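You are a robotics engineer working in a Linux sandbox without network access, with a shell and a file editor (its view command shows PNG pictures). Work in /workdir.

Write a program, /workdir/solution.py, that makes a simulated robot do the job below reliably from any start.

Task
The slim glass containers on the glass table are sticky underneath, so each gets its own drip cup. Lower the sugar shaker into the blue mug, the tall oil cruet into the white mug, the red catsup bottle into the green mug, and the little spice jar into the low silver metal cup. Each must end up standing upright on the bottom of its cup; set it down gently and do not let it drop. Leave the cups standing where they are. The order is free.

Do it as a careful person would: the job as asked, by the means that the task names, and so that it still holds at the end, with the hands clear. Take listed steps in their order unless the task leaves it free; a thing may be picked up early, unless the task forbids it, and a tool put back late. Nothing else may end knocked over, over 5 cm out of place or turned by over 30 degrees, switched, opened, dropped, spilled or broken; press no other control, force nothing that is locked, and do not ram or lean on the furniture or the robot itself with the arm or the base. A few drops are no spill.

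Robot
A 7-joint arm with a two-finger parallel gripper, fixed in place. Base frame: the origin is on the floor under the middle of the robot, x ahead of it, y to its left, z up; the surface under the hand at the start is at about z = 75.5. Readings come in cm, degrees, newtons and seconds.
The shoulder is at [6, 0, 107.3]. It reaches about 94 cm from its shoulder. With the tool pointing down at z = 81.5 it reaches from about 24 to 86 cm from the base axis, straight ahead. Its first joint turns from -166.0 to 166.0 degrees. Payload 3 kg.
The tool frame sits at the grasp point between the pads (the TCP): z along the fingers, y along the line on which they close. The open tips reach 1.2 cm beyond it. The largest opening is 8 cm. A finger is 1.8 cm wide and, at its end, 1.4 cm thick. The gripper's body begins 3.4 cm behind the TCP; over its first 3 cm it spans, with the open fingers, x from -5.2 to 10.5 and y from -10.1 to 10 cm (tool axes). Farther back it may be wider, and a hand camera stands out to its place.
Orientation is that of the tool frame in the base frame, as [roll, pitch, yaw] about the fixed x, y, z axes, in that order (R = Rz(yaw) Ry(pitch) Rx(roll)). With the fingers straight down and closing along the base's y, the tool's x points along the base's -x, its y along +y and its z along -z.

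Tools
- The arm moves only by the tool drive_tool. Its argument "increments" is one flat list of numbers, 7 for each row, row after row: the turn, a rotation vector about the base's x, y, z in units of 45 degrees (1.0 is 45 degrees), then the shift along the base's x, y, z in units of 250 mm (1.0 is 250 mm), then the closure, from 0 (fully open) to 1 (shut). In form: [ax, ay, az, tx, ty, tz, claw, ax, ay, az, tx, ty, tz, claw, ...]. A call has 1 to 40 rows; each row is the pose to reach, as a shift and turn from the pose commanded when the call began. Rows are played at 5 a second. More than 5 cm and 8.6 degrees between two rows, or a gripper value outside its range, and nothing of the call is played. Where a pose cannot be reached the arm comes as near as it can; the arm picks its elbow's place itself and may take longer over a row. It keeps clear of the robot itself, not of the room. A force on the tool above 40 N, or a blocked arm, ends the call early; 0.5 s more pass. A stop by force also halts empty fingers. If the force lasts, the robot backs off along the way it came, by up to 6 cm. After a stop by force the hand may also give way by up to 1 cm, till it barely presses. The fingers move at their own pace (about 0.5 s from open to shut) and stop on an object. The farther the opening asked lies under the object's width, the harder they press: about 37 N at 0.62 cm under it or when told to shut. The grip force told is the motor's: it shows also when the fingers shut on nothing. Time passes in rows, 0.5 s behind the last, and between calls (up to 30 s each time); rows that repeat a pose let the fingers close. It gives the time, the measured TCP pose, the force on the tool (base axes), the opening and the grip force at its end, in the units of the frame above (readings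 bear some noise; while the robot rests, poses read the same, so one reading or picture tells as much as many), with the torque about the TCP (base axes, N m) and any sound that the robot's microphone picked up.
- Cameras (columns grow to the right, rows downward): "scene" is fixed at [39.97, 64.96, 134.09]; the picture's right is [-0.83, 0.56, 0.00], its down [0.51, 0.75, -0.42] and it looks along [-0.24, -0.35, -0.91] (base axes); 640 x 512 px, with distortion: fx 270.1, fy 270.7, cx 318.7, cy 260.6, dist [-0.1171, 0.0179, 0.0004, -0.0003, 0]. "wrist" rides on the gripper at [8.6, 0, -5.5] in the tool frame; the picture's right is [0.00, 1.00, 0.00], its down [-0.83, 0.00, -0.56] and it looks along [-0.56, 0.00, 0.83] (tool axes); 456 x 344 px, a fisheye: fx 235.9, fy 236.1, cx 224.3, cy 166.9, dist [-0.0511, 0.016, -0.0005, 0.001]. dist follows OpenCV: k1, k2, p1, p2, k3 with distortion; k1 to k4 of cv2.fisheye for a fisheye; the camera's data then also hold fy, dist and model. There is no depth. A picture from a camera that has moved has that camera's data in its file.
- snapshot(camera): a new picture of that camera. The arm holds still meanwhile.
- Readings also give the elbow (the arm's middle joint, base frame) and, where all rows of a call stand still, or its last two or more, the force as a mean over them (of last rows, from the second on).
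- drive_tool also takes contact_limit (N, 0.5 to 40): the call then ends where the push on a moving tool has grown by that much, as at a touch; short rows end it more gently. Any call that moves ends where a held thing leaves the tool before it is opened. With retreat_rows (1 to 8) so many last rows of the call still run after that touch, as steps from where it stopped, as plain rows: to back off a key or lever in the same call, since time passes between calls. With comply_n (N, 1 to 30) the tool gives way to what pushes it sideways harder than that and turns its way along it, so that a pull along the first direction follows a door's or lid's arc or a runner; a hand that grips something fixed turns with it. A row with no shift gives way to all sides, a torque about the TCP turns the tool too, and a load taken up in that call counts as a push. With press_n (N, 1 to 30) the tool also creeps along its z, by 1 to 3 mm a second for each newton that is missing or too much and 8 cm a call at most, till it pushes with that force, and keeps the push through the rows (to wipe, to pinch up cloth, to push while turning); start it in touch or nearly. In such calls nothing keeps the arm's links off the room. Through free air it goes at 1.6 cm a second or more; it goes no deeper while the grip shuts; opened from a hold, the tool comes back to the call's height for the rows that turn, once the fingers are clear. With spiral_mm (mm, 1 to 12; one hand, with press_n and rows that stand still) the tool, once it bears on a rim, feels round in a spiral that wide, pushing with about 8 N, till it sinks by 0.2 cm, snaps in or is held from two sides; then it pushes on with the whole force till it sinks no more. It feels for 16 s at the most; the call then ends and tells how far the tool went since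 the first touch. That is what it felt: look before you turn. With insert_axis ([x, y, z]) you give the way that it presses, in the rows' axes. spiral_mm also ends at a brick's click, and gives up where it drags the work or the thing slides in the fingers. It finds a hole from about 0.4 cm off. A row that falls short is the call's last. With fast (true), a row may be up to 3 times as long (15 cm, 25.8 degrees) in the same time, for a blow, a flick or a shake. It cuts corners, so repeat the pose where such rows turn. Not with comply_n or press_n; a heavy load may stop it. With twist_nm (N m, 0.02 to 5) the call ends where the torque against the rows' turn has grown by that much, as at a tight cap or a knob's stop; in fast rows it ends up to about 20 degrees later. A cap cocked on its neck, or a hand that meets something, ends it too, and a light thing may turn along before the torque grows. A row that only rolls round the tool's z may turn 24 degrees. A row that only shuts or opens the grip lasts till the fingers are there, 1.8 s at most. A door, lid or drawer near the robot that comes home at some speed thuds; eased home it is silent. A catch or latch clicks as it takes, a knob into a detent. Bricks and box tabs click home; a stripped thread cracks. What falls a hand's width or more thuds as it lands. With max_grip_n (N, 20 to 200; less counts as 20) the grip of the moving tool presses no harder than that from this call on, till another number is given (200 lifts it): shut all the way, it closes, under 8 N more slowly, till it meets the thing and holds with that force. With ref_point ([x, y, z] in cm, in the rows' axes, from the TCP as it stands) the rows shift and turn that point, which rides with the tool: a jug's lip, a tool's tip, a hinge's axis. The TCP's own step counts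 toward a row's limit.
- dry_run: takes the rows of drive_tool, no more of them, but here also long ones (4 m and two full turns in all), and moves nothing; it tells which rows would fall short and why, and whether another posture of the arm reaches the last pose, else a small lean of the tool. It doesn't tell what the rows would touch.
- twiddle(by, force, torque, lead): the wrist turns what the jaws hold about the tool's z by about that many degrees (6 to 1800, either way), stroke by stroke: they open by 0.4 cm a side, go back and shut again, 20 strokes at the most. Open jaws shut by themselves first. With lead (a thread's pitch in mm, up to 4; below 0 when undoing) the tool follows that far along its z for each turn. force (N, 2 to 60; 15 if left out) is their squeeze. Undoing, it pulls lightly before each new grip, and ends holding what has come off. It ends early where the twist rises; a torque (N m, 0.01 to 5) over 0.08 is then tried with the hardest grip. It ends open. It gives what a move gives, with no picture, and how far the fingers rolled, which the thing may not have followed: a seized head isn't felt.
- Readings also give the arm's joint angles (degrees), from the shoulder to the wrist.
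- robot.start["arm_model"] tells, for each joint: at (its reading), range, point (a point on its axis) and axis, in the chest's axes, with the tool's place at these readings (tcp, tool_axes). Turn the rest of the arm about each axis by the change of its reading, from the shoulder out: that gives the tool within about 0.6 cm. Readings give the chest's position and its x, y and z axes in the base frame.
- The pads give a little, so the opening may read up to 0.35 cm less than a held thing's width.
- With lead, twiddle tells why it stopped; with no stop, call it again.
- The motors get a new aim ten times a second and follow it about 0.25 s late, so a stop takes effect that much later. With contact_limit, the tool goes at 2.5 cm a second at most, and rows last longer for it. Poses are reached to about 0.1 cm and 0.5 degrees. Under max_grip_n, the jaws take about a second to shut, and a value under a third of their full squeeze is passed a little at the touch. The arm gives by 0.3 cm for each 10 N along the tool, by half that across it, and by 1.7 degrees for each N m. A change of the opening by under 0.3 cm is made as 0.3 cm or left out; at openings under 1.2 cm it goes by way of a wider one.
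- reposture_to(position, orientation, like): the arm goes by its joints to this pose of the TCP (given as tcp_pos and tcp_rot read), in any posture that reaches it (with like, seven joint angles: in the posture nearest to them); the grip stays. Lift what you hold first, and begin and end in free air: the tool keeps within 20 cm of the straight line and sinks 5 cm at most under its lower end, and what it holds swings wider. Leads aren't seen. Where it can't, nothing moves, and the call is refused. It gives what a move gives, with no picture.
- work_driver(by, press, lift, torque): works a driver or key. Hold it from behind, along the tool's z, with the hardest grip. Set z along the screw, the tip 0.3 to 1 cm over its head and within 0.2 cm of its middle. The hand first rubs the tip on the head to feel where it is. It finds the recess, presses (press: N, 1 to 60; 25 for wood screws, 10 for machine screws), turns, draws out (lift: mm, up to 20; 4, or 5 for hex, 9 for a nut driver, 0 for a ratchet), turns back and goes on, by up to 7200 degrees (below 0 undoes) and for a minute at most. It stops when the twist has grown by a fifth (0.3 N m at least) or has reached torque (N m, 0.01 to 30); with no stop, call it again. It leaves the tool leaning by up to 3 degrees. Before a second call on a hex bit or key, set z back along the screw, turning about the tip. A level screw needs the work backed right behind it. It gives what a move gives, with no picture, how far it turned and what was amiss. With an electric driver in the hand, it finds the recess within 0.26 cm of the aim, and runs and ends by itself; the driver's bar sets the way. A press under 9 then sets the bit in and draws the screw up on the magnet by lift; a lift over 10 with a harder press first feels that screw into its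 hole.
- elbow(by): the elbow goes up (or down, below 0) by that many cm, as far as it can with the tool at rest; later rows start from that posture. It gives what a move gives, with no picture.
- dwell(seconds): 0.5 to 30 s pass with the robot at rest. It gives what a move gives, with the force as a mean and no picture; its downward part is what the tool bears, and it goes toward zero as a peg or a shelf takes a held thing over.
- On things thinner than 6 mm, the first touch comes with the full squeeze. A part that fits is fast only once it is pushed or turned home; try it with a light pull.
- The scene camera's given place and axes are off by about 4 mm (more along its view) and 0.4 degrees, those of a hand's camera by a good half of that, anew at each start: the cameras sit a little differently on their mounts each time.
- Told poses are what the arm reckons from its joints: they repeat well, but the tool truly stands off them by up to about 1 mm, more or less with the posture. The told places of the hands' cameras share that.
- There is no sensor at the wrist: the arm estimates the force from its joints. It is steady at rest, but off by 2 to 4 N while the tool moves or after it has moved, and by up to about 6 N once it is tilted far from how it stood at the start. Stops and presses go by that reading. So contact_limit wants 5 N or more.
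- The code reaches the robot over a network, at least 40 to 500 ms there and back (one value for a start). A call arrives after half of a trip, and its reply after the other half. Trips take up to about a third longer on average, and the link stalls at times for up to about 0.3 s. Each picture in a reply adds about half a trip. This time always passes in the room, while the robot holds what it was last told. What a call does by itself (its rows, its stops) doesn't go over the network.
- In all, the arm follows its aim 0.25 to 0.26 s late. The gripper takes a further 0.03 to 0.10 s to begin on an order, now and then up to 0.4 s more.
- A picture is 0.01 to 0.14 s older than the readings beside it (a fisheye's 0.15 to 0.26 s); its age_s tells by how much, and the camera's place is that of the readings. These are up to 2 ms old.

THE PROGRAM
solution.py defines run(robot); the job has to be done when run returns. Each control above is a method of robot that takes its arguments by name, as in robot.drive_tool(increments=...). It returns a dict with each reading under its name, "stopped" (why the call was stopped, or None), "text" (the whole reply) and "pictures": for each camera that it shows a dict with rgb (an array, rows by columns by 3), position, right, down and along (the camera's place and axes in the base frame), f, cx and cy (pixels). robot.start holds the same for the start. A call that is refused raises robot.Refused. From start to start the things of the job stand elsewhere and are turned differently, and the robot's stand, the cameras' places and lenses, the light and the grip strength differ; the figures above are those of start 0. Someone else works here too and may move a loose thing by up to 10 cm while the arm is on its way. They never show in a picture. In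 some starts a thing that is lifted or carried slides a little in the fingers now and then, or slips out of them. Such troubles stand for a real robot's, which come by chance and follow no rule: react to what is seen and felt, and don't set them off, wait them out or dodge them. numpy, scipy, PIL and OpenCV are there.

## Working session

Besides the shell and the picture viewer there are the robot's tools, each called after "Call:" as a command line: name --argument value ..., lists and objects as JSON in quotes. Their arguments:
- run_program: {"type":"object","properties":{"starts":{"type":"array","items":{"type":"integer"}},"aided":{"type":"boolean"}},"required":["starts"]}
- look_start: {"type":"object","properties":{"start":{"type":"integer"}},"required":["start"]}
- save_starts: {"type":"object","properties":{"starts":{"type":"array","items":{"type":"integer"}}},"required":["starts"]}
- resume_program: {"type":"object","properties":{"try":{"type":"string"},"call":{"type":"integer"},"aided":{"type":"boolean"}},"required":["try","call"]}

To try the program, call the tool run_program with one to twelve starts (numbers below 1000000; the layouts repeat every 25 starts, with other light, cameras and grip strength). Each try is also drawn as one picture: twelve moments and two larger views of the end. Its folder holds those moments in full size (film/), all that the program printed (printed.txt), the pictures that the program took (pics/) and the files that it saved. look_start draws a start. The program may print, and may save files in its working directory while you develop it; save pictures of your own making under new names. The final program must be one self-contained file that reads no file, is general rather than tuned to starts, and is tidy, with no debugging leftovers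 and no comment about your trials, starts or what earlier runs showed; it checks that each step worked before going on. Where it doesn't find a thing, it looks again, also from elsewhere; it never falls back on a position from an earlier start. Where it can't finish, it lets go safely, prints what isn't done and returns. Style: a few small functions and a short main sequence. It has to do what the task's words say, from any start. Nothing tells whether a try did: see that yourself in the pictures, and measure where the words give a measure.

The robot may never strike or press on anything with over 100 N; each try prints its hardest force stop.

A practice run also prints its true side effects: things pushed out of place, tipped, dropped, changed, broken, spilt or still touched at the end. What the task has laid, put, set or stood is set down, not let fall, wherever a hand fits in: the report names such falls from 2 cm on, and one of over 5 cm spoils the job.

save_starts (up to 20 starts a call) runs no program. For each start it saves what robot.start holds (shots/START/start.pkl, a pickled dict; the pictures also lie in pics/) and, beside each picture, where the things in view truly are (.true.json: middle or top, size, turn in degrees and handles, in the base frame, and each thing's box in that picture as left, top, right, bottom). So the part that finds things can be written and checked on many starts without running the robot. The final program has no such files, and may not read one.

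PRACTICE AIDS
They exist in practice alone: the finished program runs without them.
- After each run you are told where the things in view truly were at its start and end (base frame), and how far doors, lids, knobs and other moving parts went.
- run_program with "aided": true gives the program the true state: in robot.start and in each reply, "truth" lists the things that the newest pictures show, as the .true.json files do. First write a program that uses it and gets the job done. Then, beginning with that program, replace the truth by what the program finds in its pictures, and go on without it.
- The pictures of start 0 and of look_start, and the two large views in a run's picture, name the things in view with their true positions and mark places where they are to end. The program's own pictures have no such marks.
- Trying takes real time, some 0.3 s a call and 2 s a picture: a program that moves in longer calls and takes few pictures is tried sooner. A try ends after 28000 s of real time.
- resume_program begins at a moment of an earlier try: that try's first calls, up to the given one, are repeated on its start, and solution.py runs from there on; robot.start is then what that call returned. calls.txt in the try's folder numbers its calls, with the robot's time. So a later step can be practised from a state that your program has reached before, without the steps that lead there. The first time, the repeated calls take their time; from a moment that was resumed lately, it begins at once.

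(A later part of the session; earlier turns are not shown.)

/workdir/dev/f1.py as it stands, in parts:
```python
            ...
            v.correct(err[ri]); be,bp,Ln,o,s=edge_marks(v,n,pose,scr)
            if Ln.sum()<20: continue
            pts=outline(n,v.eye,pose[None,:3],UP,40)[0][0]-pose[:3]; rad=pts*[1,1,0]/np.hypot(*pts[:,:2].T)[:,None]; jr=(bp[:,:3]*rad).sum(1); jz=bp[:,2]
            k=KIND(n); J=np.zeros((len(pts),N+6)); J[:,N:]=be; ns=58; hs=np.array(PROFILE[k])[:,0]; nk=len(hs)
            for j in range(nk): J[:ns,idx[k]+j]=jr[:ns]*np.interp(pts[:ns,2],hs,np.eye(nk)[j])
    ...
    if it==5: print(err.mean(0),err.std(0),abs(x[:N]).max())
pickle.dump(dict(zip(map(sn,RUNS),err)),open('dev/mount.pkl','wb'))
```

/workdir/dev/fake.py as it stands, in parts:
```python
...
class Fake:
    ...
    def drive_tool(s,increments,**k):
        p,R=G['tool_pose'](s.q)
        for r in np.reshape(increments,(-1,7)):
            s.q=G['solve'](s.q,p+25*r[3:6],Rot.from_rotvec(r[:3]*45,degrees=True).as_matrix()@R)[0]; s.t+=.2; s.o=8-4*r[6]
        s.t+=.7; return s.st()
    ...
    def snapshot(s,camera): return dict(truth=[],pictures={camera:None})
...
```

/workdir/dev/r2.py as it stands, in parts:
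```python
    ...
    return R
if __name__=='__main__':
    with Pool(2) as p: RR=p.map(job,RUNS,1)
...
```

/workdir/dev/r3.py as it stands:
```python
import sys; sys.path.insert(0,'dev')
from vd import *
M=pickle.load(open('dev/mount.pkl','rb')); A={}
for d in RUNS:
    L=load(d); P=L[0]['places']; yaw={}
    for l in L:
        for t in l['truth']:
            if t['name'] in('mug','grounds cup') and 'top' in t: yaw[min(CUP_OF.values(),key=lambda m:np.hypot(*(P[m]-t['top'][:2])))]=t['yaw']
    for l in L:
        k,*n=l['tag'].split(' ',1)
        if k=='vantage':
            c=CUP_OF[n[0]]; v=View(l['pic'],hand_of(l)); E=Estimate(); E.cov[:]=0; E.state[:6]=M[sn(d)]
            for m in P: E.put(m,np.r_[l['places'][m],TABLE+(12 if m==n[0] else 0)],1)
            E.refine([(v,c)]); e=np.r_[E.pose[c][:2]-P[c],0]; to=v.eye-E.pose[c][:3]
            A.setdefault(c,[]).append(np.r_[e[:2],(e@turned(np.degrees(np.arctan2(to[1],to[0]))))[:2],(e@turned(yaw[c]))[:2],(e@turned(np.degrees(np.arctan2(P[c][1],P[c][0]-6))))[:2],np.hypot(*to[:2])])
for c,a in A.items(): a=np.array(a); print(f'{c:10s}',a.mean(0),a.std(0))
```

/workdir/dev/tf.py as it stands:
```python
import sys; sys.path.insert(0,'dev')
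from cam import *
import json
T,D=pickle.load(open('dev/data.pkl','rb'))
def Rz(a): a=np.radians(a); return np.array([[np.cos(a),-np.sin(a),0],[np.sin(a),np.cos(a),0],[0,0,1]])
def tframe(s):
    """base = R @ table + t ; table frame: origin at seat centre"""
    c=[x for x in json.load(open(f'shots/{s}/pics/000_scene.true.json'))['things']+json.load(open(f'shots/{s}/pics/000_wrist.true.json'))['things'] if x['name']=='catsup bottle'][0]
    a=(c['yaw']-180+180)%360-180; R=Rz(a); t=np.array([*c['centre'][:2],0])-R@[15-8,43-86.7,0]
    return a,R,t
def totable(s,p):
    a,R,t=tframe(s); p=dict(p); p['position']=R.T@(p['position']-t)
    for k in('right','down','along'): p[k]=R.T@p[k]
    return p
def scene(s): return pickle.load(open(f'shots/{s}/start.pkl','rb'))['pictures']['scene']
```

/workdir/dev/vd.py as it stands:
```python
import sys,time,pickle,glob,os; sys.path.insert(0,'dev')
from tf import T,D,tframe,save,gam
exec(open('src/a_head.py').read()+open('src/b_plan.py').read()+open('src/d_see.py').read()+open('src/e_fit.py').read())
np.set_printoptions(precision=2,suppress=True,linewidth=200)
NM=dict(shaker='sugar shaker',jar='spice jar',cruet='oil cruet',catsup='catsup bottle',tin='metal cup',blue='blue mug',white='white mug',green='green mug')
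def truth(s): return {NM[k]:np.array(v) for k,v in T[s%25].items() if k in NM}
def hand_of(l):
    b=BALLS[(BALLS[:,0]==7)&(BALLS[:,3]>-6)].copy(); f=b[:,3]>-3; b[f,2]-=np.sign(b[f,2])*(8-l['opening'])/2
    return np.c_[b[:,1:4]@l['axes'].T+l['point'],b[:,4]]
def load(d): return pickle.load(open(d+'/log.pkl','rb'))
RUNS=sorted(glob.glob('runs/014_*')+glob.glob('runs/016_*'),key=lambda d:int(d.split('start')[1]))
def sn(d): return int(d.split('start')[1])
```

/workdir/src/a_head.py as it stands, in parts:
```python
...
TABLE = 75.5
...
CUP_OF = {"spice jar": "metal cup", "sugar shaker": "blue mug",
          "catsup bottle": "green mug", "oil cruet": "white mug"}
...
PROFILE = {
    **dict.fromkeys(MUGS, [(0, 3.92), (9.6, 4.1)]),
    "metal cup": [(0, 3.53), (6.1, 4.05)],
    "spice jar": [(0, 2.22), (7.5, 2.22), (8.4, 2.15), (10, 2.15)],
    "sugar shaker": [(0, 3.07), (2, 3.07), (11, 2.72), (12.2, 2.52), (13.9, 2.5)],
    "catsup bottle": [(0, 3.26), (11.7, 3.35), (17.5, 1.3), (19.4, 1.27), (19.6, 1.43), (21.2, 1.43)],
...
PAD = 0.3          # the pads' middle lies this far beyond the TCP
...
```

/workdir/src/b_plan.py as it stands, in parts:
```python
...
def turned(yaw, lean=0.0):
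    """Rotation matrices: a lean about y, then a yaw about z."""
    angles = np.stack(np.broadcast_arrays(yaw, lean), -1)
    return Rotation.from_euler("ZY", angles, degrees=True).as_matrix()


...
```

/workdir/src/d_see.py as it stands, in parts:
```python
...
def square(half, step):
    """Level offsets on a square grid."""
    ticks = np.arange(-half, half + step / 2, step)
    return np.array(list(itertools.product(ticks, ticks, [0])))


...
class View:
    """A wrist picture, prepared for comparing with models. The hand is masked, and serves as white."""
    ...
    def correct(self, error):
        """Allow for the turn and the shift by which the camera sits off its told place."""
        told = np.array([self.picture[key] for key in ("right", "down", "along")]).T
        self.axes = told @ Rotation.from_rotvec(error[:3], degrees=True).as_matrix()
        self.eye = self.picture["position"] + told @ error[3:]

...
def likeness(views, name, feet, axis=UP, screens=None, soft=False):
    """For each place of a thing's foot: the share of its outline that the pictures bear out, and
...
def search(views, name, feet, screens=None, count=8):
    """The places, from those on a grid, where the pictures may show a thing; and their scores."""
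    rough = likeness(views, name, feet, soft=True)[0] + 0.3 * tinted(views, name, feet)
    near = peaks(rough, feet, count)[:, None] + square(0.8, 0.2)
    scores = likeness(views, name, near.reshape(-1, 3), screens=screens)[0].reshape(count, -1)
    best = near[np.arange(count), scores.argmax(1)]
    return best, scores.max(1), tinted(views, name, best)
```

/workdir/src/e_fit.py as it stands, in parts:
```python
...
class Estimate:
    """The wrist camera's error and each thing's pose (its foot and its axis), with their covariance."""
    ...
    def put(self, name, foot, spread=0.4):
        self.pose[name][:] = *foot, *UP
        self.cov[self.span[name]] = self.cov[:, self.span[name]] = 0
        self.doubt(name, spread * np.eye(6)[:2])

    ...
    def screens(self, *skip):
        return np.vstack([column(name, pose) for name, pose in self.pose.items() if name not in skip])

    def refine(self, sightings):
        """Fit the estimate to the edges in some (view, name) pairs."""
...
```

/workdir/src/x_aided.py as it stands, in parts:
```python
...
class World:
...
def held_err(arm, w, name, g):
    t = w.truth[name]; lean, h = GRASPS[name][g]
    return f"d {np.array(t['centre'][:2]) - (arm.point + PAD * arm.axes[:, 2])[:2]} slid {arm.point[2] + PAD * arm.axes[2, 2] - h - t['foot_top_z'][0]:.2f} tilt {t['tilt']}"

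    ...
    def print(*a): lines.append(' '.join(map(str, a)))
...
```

View /workdir/dev/o.png

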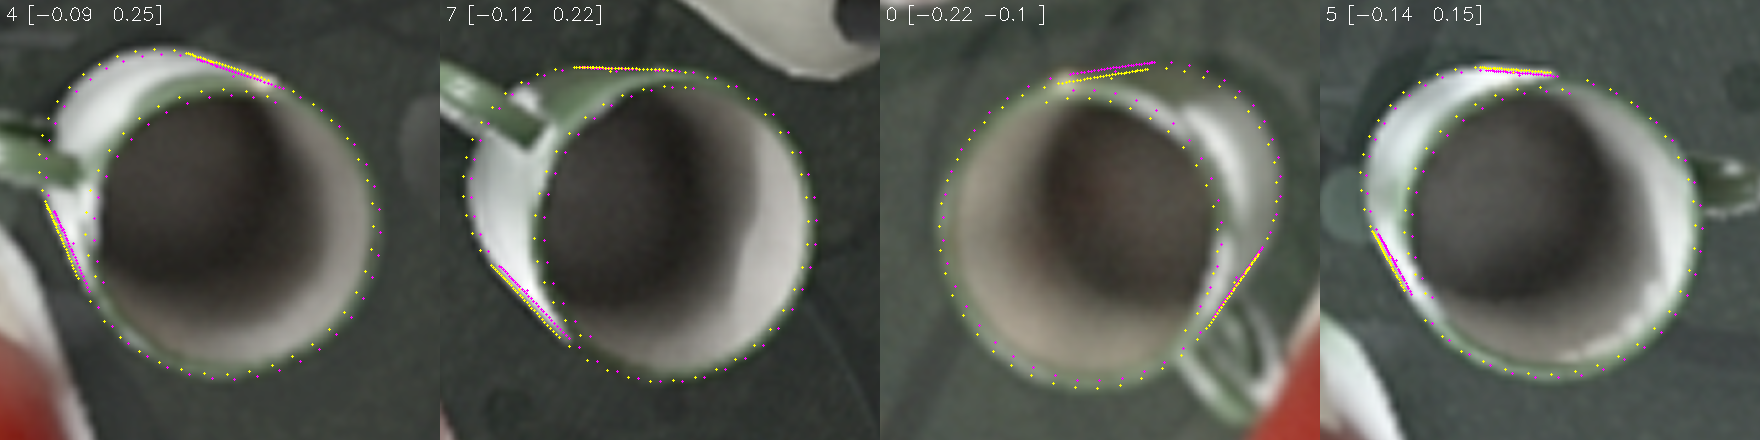

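```bash
cd /workdir; sed -e "s/^KIND=.*/KIND=lambda n:n/" -e "s/if it==5: print(k,pr,rg.*/if it==5 and ('mug' in k or 'cup' in k): print(k,pr,rg)/" dev/f1.py > dev/f2.py; python - <<'EOF'
s=open('dev/f2.py').read()
s=s.replace("            if Ln.sum()<20: continue\n","            if Ln.sum()<20: continue\n            if n not in CUP_OF and np.linalg.norm(v.eye-pose[:3])>45: continue\n").replace("pickle.dump(","(lambda *a:0)(").replace("open('dev/mount.pkl','wb')","0")
open('dev/f2.py','w').write(s)
EOF
python dev/f2.py; cat >> dev/r3.py <<'EOF'
a=np.vstack([A['green mug'],A['blue mug']]); 
for lo,hi in((0,5),(5,8),(8,11),(11,30)): m=(a[:,-1]>lo)&(a[:,-1]<hi); print(lo,hi,m.sum(),a[m].mean(0),np.sqrt((a[m,:2]**2).sum(1).mean()))
EOF
python dev/r3.py | tail -4
```

```text
blue mug [(0, 3.95), (9.6, 4.12)] [(1.08, 4.0, 0), (9.35, 4.13, -1), (9.54, 3.67, 1)]
green mug [(0, 3.93), (9.6, 4.09)] [(1.11, 3.98, 0), (9.45, 3.99, -1), (9.65, 3.73, 1)]
metal cup [(0, 3.62), (6.1, 3.98)] [(0.74, 3.4, 0), (6.18, 3.94, -1), (6.0, 3.64, 1)]
white mug [(0, 3.91), (9.6, 4.1)] [(0.92, 3.92, 0), (9.62, 4.08, -1), (9.63, 3.7, 1)]
[-0.01  0.01  0.02  0.04  0.   -0.01] [0.12 0.12 0.17 0.13 0.09 0.23] 0.09334264971889775
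0 5 12 [-0.09  0.07 -0.03 -0.02  0.05  0.04 -0.03  0.12  3.61] 0.14541329425500793
5 8 11 [-0.07  0.07  0.06  0.02  0.02  0.07  0.02  0.11  6.61] 0.14859723495429036
8 11 16 [-0.08  0.06  0.09  0.01  0.06  0.01 -0.01  0.1   9.37] 0.15766866160295645
11 30 8 [-0.09  0.08  0.03 -0.01  0.06  0.01 -0.    0.12 14.62] 0.19299013769451634
```

```bash
cd /workdir; cat > dev/r5.py <<'EOF'
import sys; sys.path.insert(0,'dev')
from vd import *
M=pickle.load(open('dev/mount.pkl','rb')); A={}
for d in RUNS:
    L=load(d); P=L[0]['places']; done=set()
    for l in L:
        k,*n=l['tag'].split(' ',1)
        if k=='placed': done|={n[0],CUP_OF[n[0]]}
        if k in('vantage','back','near','lifted') and (k!='lifted' or sn(d)>25):
          v=View(l['pic'],hand_of(l))
          for c in P:
            if c in done or c==l['held']: continue
            E=Estimate(); E.cov[:]=0; E.state[:6]=M[sn(d)]
            for m in P: E.put(m,np.r_[l['places'][m],TABLE+(12 if m==l['held'] else 0)],1)
            s,ln=likeness([v],c,E.pose[c][None,:3],screens=E.screens(c))
            if ln<250 or s<.35: continue
            E.refine([(v,c)]); e=np.r_[E.pose[c][:2]-P[c],0]
            A.setdefault(('mug' if 'mug' in c else 'tin' if 'cup' in c else 'cont',l['held'] or 'free'),[]).append(np.r_[e[:2],(e@turned(np.degrees(np.arctan2(P[c][1],P[c][0]-6))))[:2]])
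for c,a in sorted(A.items()): a=np.array(a); print(c,len(a),a.mean(0),a.std(0))
EOF
python dev/r5.py
```

```text
('cont', 'catsup bottle') 7 [ 0.01 -0.03 -0.02 -0.03] [0.08 0.07 0.04 0.1 ]
('cont', 'free') 206 [-0.  0.  0. -0.] [0.06 0.06 0.05 0.06]
('cont', 'oil cruet') 2 [ 0.02  0.    0.01 -0.01] [0.01 0.01 0.01 0.01]
('cont', 'spice jar') 4 [-0.01 -0.02 -0.02  0.01] [0.02 0.05 0.05 0.01]
('cont', 'sugar shaker') 10 [-0.11  0.02 -0.04  0.1 ] [0.2  0.08 0.17 0.13]
('mug', 'catsup bottle') 23 [-0.07  0.07  0.02  0.1 ] [0.08 0.08 0.08 0.08]
('mug', 'free') 111 [-0.02  0.02  0.    0.02] [0.08 0.1  0.08 0.1 ]
('mug', 'oil cruet') 12 [-0.04  0.11  0.06  0.1 ] [0.08 0.08 0.07 0.09]
('mug', 'spice jar') 10 [-0.03 -0.01 -0.02  0.02] [0.03 0.04 0.04 0.03]
('mug', 'sugar shaker') 38 [-0.04  0.03 -0.01  0.05] [0.08 0.12 0.08 0.11]
('tin', 'spice jar') 19 [-0.01  0.02  0.    0.02] [0.04 0.06 0.06 0.05]
('tin', 'sugar shaker') 2 [-0.1   0.03 -0.08  0.06] [0.08 0.   0.09 0.03]
```

```bash
cd /workdir; cat > dev/k2.py <<'EOF'
import sys; sys.path.insert(0,'dev')
from vd import *
from multiprocessing import Pool
cv2.setNumThreads(1)
M=pickle.load(open('dev/mount.pkl','rb'))
def job(d):
    L=load(d); P=L[0]['places']; done=set(); R=[]; rs=np.random.default_rng(sn(d))
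    for l in L:
        k,*n=l['tag'].split(' ',1)
        if k=='placed': done|={n[0],CUP_OF[n[0]]}
        if k not in('vantage','back','near','hover','down'): continue
        v=View(l['pic'],hand_of(l)); v.correct(M[sn(d)]); E=Estimate(); tgt=CUP_OF[n[0]] if l['held'] else n[0]
        for m in P: E.put(m,np.r_[l['places'][m],TABLE],1)
        if l['held']: E.put(n[0],np.r_[l['point'][:2]+PAD*l['axes'][:2,2],[t for t in l['truth'] if t['name']==n[0]][0]['foot_top_z'][0]])
        for c in P:
            if c in done or c==l['held']: continue
            scr=E.screens(c); f=E.pose[c][:3]
            s,ln=likeness([v],c,f+square(.4,.2),screens=scr); here,length=s.max(),ln.mean()
            if length<20: continue
            free=lambda F:np.all([np.hypot(*(F[:,:2]-E.pose[m][:2]).T)>PROFILE[c][0][1]+PROFILE[m][0][1]-.5 for m in P if m not in(c,l['held'])],0)
            g=f+square(10,.5); dd=np.linalg.norm(g-f,axis=1); g=g[free(g)&(dd>1.5)&(dd<10)]; wrong=g[rs.integers(len(g))]
            s,ln=likeness([v],c,wrong+square(.4,.2),screens=scr); wh,wl=s.max(),ln.mean()
            g=wrong+square(12,1.); b,sc,ti=search([v],c,g[free(g)],scr,4); ok=np.linalg.norm(b-f,axis=1)<1.2
            R.append((c,k,c==tgt,here,length,wh,wl,sc[ok].max(initial=0),sc[~ok].max(initial=0),sn(d),np.linalg.norm(wrong-f)))
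    return R
if __name__=='__main__':
    with Pool(2) as p: R=sum(p.map(job,RUNS,1),[])
    pickle.dump(R,open('/tmp/k2.pkl','wb'))
    pc=lambda a,q:np.percentile(a,q) if len(a) else ''
    for c in PROFILE:
        r=np.array([x[3:] for x in R if x[0]==c]); m=r[:,1]>200; w=r[:,3]>200
        print(f'{c:14s} n{m.sum()} true',pc(r[m,0],[0,2,10,50]),'wrong',pc(r[w,2],[50,90,98,100]),'found',pc(r[m,4],[2,10,50]),'false',pc(r[:,5],[50,90,98,100]))
    for k in('back','near','vantage','hover','down'):
        print(k,' | '.join('%s %s L%.0f'%(c[:5],pc([x[3] for x in R if x[:3]==(c,k,True)],[0,10,50]),np.min([x[4] for x in R if x[:3]==(c,k,True)])) for c in PROFILE if any(x[:3]==(c,k,True) for x in R)))
EOF
time python dev/k2.py
```

```text
blue mug       n120 true [0.48 0.54 0.58 0.67] wrong [0.08 0.17 0.25 0.32] found [0.   0.49 0.66] false [0.32 0.46 0.51 0.59]
green mug      n136 true [0.36 0.4  0.48 0.64] wrong [0.07 0.18 0.24 0.4 ] found [0.   0.45 0.63] false [0.3  0.44 0.53 0.61]
white mug      n128 true [0.52 0.58 0.61 0.71] wrong [0.06 0.17 0.25 0.3 ] found [0.55 0.61 0.72] false [0.31 0.39 0.46 0.56]
metal cup      n76 true [0.44 0.51 0.57 0.66] wrong [0.06 0.16 0.21 0.24] found [0.   0.54 0.65] false [0.27 0.4  0.45 0.51]
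spice jar      n84 true [0.23 0.27 0.33 0.5 ] wrong [0.05 0.14 0.18 0.31] found [0.   0.   0.49] false [0.29 0.4  0.45 0.48]
sugar shaker   n73 true [0.48 0.5  0.55 0.62] wrong [0.08 0.18 0.23 0.24] found [0.21 0.53 0.62] false [0.3  0.4  0.45 0.46]
catsup bottle  n119 true [0.45 0.46 0.5  0.59] wrong [0.08 0.19 0.29 0.33] found [0.   0.47 0.58] false [0.36 0.45 0.5  0.53]
oil cruet      n116 true [0.38 0.43 0.48 0.59] wrong [0.14 0.27 0.31 0.32] found [0.   0.2  0.57] false [0.41 0.48 0.53 0.57]
back spice [0.23 0.28 0.36] L222 | sugar [0.52 0.56 0.65] L274 | catsu [0.49 0.55 0.6 ] L208 | oil c [0.49 0.54 0.6 ] L539
near spice [0.3  0.41 0.5 ] L355 | sugar [0.49 0.59 0.61] L392 | catsu [0.49 0.51 0.62] L229 | oil c [0.47 0.54 0.6 ] L616
vantage blue  [0.62 0.66 0.7 ] L231 | green [0.53 0.64 0.69] L172 | white [0.61 0.66 0.71] L198 | metal [0.64 0.65 0.73] L224
hover blue  [0.46 0.56 0.65] L63 | green [0.5  0.51 0.59] L133 | metal [0.33 0.56 0.63] L53
down blue  [0.51 0.55 0.64] L214 | green [0.53 0.56 0.6 ] L111 | metal [0.54 0.58 0.64] L187
real	0m41.963s
user	1m11.406s
sys	0m9.454s
```

```bash
cd /workdir; cat runs/016_*/log.txt runs/014_*/log.txt | awk '/^==/{n=$2} /^ down/{gsub(/[\[\]]/," "); printf "%s %s\n",n,$4}' | sort -k1,1 -k2,2g | awk '{a[$1]=a[$1]" "$2} END{for(k in a)print k,a[k]}'; grep -h -m1 -A12 "== catsup" runs/016_start38/log.txt | grep -v DBG | cut -c1-220; grep -h "^ down" runs/016_start38/log.txt | cut -c1-250;  cat runs/016_*/log.txt | awk '/^==/{n=$2} /^ grip/{printf "%s %s\n",n,$(NF-2)}' | sort -k1,1 -k2,2g | awk '{a[$1]=a[$1]" "$2} END{for(k in a)print k,a[k]}'
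```

```text
oil  0.07 0.09 0.09 0.1 0.1 0.1 0.11 0.11 0.12 0.12 0.13 0.13 0.13 0.14 0.14 0.14 0.15 0.15 0.15 0.15 0.16 0.17 0.19
catsup  0.08 0.33 0.39 0.39 0.42 0.42 0.43 0.44 0.45 0.47 0.48 0.5 0.5 0.5 0.5 0.51 0.51 0.53 0.54 0.54 0.55 0.58
sugar  0.08 0.08 0.1 0.11 0.11 0.11 0.11 0.11 0.11 0.12 0.12 0.12 0.12 0.13 0.13 0.13 0.13 0.13 0.14 0.15 0.15 0.16 0.22 0.25
spice  -0.14 -0.13 -0.12 -0.11 -0.11 -0.11 -0.11 -0.1 -0.1 -0.1 -0.09 -0.09 -0.09 -0.09 -0.09 -0.08 -0.08 -0.08 -0.07 -0.07 -0.07 -0.06 -0.03
== catsup bottle lean 0 gap 4.0
 at t 87.7 p [20.01, 43.02, 95.78] f [2.5, -0.2, 1.3] o 8.01 g 0.1 
 grip t 89.2 p [20.03, 43.02, 95.77] f [2.0, 0.7, 1.6] o 2.69 g 19.9 
 lift t 93.6 p [20.0, 43.02, 107.8] f [2.1, 0.4, -6.3] o 2.69 g 19.7  d [-0.   -0.02] slid 0.00 tilt 0
 vant t 98.9 p [15.29, 58.4, 110.64] f [1.4, -0.8, -6.4] o 2.69 g 19.9  d [0.01 0.  ] slid -0.06 tilt 0
 hover t 102.5 p [21.9, 56.69, 107.73] f [-0.1, -1.1, -6.0] o 2.69 g 20.0  d [0.   0.01] slid -0.07 tilt 0
 down [-0.04  0.02  0.43] t 112.6 p [21.99, 56.77, 96.7] f [1.5, -0.4, -4.9] o 2.69 g 19.9 stopped in row 8: the force on the tool changed by as much as was asked; the commanded pose now lies on the row's line, as far al
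 down [-0.01 -0.01  0.15] t 73.0 p [54.23, 50.57, 88.23] f [1.2, -0.7, -1.2] o 5.12 g 20.3 stopped in row 9: the force on the tool changed by as much as was asked; the commanded pose now lies on the row's line, as far along as the tool got
 down [-0.04  0.02  0.43] t 112.6 p [21.99, 56.77, 96.7] f [1.5, -0.4, -4.9] o 2.69 g 19.9 stopped in row 8: the force on the tool changed by as much as was asked; the commanded pose now lies on the row's line, as far along as the tool got
 down [ 0.05  0.04 -0.11] t 172.3 p [43.81, 60.45, 84.38] f [2.4, 1.7, 1.8] o 4.28 g 19.7 stopped in row 11: the force on the tool changed by as much as was asked; the commanded pose now lies on the row's line, as far along as the tool got
 down [-0.01  0.07  0.12] t 219.7 p [42.05, 48.99, 95.96] f [5.2, 5.1, -1.7] o 2.75 g 20.2 stopped in row 9: the force on the tool changed by as much as was asked; the commanded pose now lies on the row's line, as far along as the tool got
oil  2.7 2.7 2.73 2.74 2.75 2.75 2.75 2.75 2.75 2.76 2.77
catsup  2.62 2.66 2.69 2.72 2.72 2.76 2.77 2.77 2.77 2.78 2.78 2.78
sugar  5.09 5.1 5.11 5.12 5.2 5.26 5.27 5.31 5.34 5.34 5.35 5.38
spice  4.28 4.3 4.34 4.35 4.36 4.38 4.41 4.42 4.42 4.43 4.46
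```

```bash
cd /workdir; cat > dev/q1.py <<'EOF'
import sys; sys.path.insert(0,'dev')
from vd import *
for d in RUNS:
    L=load(d); P=L[0]['places']; my=None; out=''
    for l in L:
        for t in l['truth']:
            if t['name']=='mug' and 'top' in t and np.hypot(*(P['green mug']-t['top'][:2]))<1: my=t
    for l in L:
        if l['tag'] in('down catsup bottle','placed catsup bottle'):
            t=[t for t in l['truth'] if t['name']=='catsup bottle'][0]; e=np.r_[np.array(t['centre'][:2])-P['green mug'],0]
            out+=f" | {t['foot_top_z'][0]} tilt {t['tilt']} off {(e@turned(my['yaw']))[:2]} yaw {(t['yaw']-my['yaw'])%360:.0f}"
    print(sn(d),out)
print(t,my)
EOF
python dev/q1.py; grep -A9 "== catsup" runs/016_start37/log.txt | grep -v DBG | cut -c1-200;  grep "^ down" runs/016_start37/log.txt | tail -1 | cut -c1-120
```

```text
0  | 76.3 tilt 1 off [-0.1 -0. ] yaw 259 | 76.3 tilt 1 off [-0.1 -0. ] yaw 259
1  | 76.5 tilt 0 off [0. 0.] yaw 162 | 76.5 tilt 0 off [0. 0.] yaw 162
2  | 76.3 tilt 0 off [0. 0.] yaw 68 | 76.3 tilt 0 off [0. 0.] yaw 68
3  | 76.5 tilt 0 off [ 0.  -0.1] yaw 24 | 76.5 tilt 0 off [ 0.  -0.1] yaw 24
4  | 76.4 tilt 0 off [0. 0.] yaw 28 | 76.4 tilt 0 off [0.14 0.01] yaw 28
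5  | 76.5 tilt 0 off [0. 0.] yaw 192 | 76.5 tilt 0 off [0. 0.] yaw 192
6 
7  | 76.5 tilt 0 off [0. 0.] yaw 25 | 76.5 tilt 0 off [0. 0.] yaw 25
8  | 76.4 tilt 0 off [0. 0.] yaw 8 | 76.4 tilt 0 off [0. 0.] yaw 8
9  | 76.5 tilt 0 off [ 0.  -0.1] yaw 24 | 76.5 tilt 0 off [ 0.  -0.1] yaw 24
10  | 76.3 tilt 1 off [0.22 0.01] yaw 30 | 76.3 tilt 1 off [0.17 0.1 ] yaw 30
11  | 76.5 tilt 0 off [0. 0.] yaw 344 | 76.5 tilt 0 off [0. 0.] yaw 344
37  | 76.1 tilt 0 off [-0.01  0.1 ] yaw 70 | 76.1 tilt 0 off [0. 0.] yaw 70
38  | 76.4 tilt 0 off [0.1  0.01] yaw 190 | 76.4 tilt 0 off [0.1  0.01] yaw 190
39  | 76.5 tilt 0 off [0. 0.] yaw 18 | 76.5 tilt 0 off [-0.1  0. ] yaw 18
40  | 76.5 tilt 0 off [0. 0.] yaw 86 | 76.5 tilt 0 off [0. 0.] yaw 86
41  | 76.4 tilt 0 off [0. 0.] yaw 333 | 76.4 tilt 0 off [0. 0.] yaw 333
42  | 76.5 tilt 1 off [0.1  0.01] yaw 95 | 76.5 tilt 1 off [0.1  0.01] yaw 95
43  | 76.5 tilt 0 off [0.21 0.07] yaw 20 | 76.5 tilt 0 off [0.21 0.07] yaw 20
44  | 76.4 tilt 0 off [0. 0.] yaw 350 | 76.4 tilt 0 off [0. 0.] yaw 350
45  | 76.4 tilt 0 off [-0.1 -0. ] yaw 350 | 76.4 tilt 0 off [-0.1 -0. ] yaw 350
46 
47  | 76.5 tilt 0 off [0.  0.1] yaw 20 | 76.5 tilt 0 off [0.  0.1] yaw 20
48  | 76.4 tilt 0 off [0. 0.] yaw 332 | 76.4 tilt 0 off [0. 0.] yaw 332
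{'name': 'catsup bottle', 'centre': [54.7, 54.8, 87.0], 'size': [6.6, 6.6, 21.2], 'yaw': 106.0, 'tilt': 0, 'foot_top_z': [76.4, 97.7]} {'name': 'mug', 'top': [54.7, 54.8, 76.1], 'size': [5.1, 5.1], 'yaw': 134.0}
== catsup bottle lean 0 gap 3.1
 at t 249.4 p [53.01, 45.01, 95.85] f [-0.6, 0.1, 3.0] o 7.99 g 0.1 
 grip t 251.3 p [53.01, 45.01, 95.86] f [-0.6, 0.3, 3.1] o 2.66 g 27.6 
 lift t 256.7 p [53.05, 45.02, 107.79] f [-0.9, 1.2, -8.6] o 2.66 g 28.0  d [ 0.05 -0.02] slid 0.09 tilt 0
 down [0.01 0.01 0.08] t 298.3 p [76.73, 22.65, 96.44] f [-1.0, 0.0, -3.8] o 2.66 g 27.8 stopped in row 9: the force on 
```

```bash
cd /workdir; grep -n -E "t=11[0-4]|11[0-4]\.[0-9]" runs/016_start38/calls.txt | cut -c1-150 | head; head -3 runs/016_start38/calls.txt | cut -c1-200; cat > solution.py <<'EOF'
import numpy as np
def run(robot):
    def show(tag, s):
        T = robot.snapshot(camera='wrist')['truth']
        c = [t for t in T if t['name'] == 'catsup bottle'][0]
        m = min([t for t in T if t['name'] == 'mug'], key=lambda t: np.hypot(*(np.array(t.get('top', t.get('centre'))[:2]) - c['centre'][:2])))
        print(tag, s['tcp_pos'], s['ft_force'], s['torque'][2], c['foot_top_z'][0], c['yaw'], m['yaw'], m.get('top'), (s['stopped'] or '')[:30])
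    show('start', robot.start)
    for turn in (4, 4, 4, 4, 4, -4, -4, -4, -4, -4):
        s = robot.drive_tool(increments=sum([[0, 0, turn * k / 4 / 45, 0, 0, 0, 1] for k in (1, 2, 3, 4)], []), press_n=3)
        show(turn, s)
EOF
```

```text
81:81 110.5 s drive_tool
82:82 112.6 s drive_tool
83:83 112.7 s snapshot
84:84 114.3 s drive_tool
1 2.2 s drive_tool
2 4.0 s reposture_to
3 5.1 s dwell
```

Call:
resume_program --try "016_start38" --call 83 --aided true

```text
start 38: the program ran to its end; ended at 128 s after 21 calls; force stops 0; side effects: syrup is still touched; picture: runs/017_start38/film.png
truly, at the start (base frame, cm): sugar shaker middle [37.8, 27.3, 82.2], turned 77.0 degrees; mug top [54.2, 50.6, 76.1], turned 100.0 degrees; spice jar middle [12.7, 41.9, 80.5], turned -94.0 degrees; grounds cup top [43.7, 60.5, 75.9], turned -1.0 degrees; oil cruet middle [33.8, 37.5, 86.5], turned 100.0 degrees; mug top [41.8, 49.2, 76.1], turned -91.0 degrees; catsup bottle middle [20.0, 43.0, 86.1], turned 180.0 degrees; mug top [21.9, 56.7, 76.1], turned -7.0 degrees; cruet stopper middle [33.8, 37.5, 100.8], turned 100.0 degrees; shaker cap middle [37.8, 27.3, 88.5], turned 77.0 degrees; mug middle [41.8, 47.6, 80.3], turned -91.0 degrees; mug middle [54.0, 52.1, 80.3], turned 100.0 degrees; mug middle [23.5, 56.5, 80.3], turned -7.0 degrees; tin cup middle [43.7, 60.5, 78.5], turned -1.0 degrees; shopping list middle [71.0, 29.0, 75.6], its own corners [[76.2, 34.3, 75.5], [63.9, 31.0, 75.5], [65.9, 23.7, 75.5], [78.1, 26.9, 75.5]], 100% lying open
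truly, at the end (base frame, cm): sugar shaker middle [54.2, 50.6, 82.8], turned 81.0 degrees; mug top [54.2, 50.6, 76.1], turned 100.0 degrees; spice jar middle [12.7, 41.9, 80.5], turned -94.0 degrees; grounds cup top [43.7, 60.5, 75.9], turned -1.0 degrees; oil cruet middle [33.8, 37.5, 86.5], turned 100.0 degrees; mug top [41.8, 49.2, 76.1], turned -91.0 degrees; catsup bottle middle [22.0, 56.7, 87.0], turned -177.0 degrees; mug middle [23.5, 56.5, 80.3], turned -4.0 degrees; cruet stopper middle [33.8, 37.5, 100.8], turned 100.0 degrees; mug middle [41.8, 47.6, 80.3], turned -91.0 degrees; tin cup middle [43.7, 60.5, 78.5], turned -1.0 degrees; shaker cap middle [54.2, 50.6, 89.1], turned 81.0 degrees; mug middle [54.0, 52.1, 80.3], turned 100.0 degrees; iron chair middle [8.3, 87.8, 73.0], turned -90.0 degrees; quilted mat middle [16.5, 92.4, 75.6], its own corners [[1.6, 114.8, 74.8], [0.2, 72.6, 75.6], [30.8, 70.6, 75.7], [32.1, 112.9, 75.8]], 100% lying open
start [21.97, 56.76, 96.71] [1.5, -0.2, -5.1] -0.09 76.4 -177.0 -7.0 [21.9, 56.7, 76.1] 
4 [22.0, 56.76, 96.73] [2.4, -0.2, -4.0] -0.11 76.4 -173.0 -4.0 [21.9, 56.7, 76.1] 
4 [21.99, 56.78, 96.76] [0.4, -0.9, -4.6] -0.13 76.5 -170.0 -2.0 [21.9, 56.7, 76.1] 
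4 [21.98, 56.71, 96.79] [-0.1, -2.1, -4.7] -0.05 76.5 -166.0 0.0 [21.9, 56.6, 76.1] 
4 [21.99, 56.74, 96.8] [1.9, -1.1, -4.2] -0.11 76.5 -161.0 0.0 [21.9, 56.6, 76.1] 
4 [22.01, 56.78, 96.77] [0.8, -0.6, -6.5] -0.02 76.5 -157.0 0.0 [21.9, 56.6, 76.1] 
-4 [22.03, 56.74, 96.78] [2.2, -0.1, -4.4] 0.05 76.5 -161.0 -2.0 [21.9, 56.6, 76.1] 
-4 [22.05, 56.75, 96.79] [0.6, -0.8, -5.0] -0.05 76.5 -165.0 -4.0 [21.9, 56.6, 76.1] 
-4 [22.06, 56.78, 96.78] [2.1, -0.8, -1.7] 0.0 76.5 -169.0 -4.0 [21.9, 56.7, 76.1] 
-4 [22.05, 56.76, 96.74] [1.6, -0.8, -6.1] -0.07 76.5 -174.0 -4.0 [21.9, 56.7, 76.1] 
-4 [22.06, 56.77, 96.69] [1.0, -0.2, -4.9] -0.06 76.4 -177.0 -4.0 [21.9, 56.7, 76.1]
```

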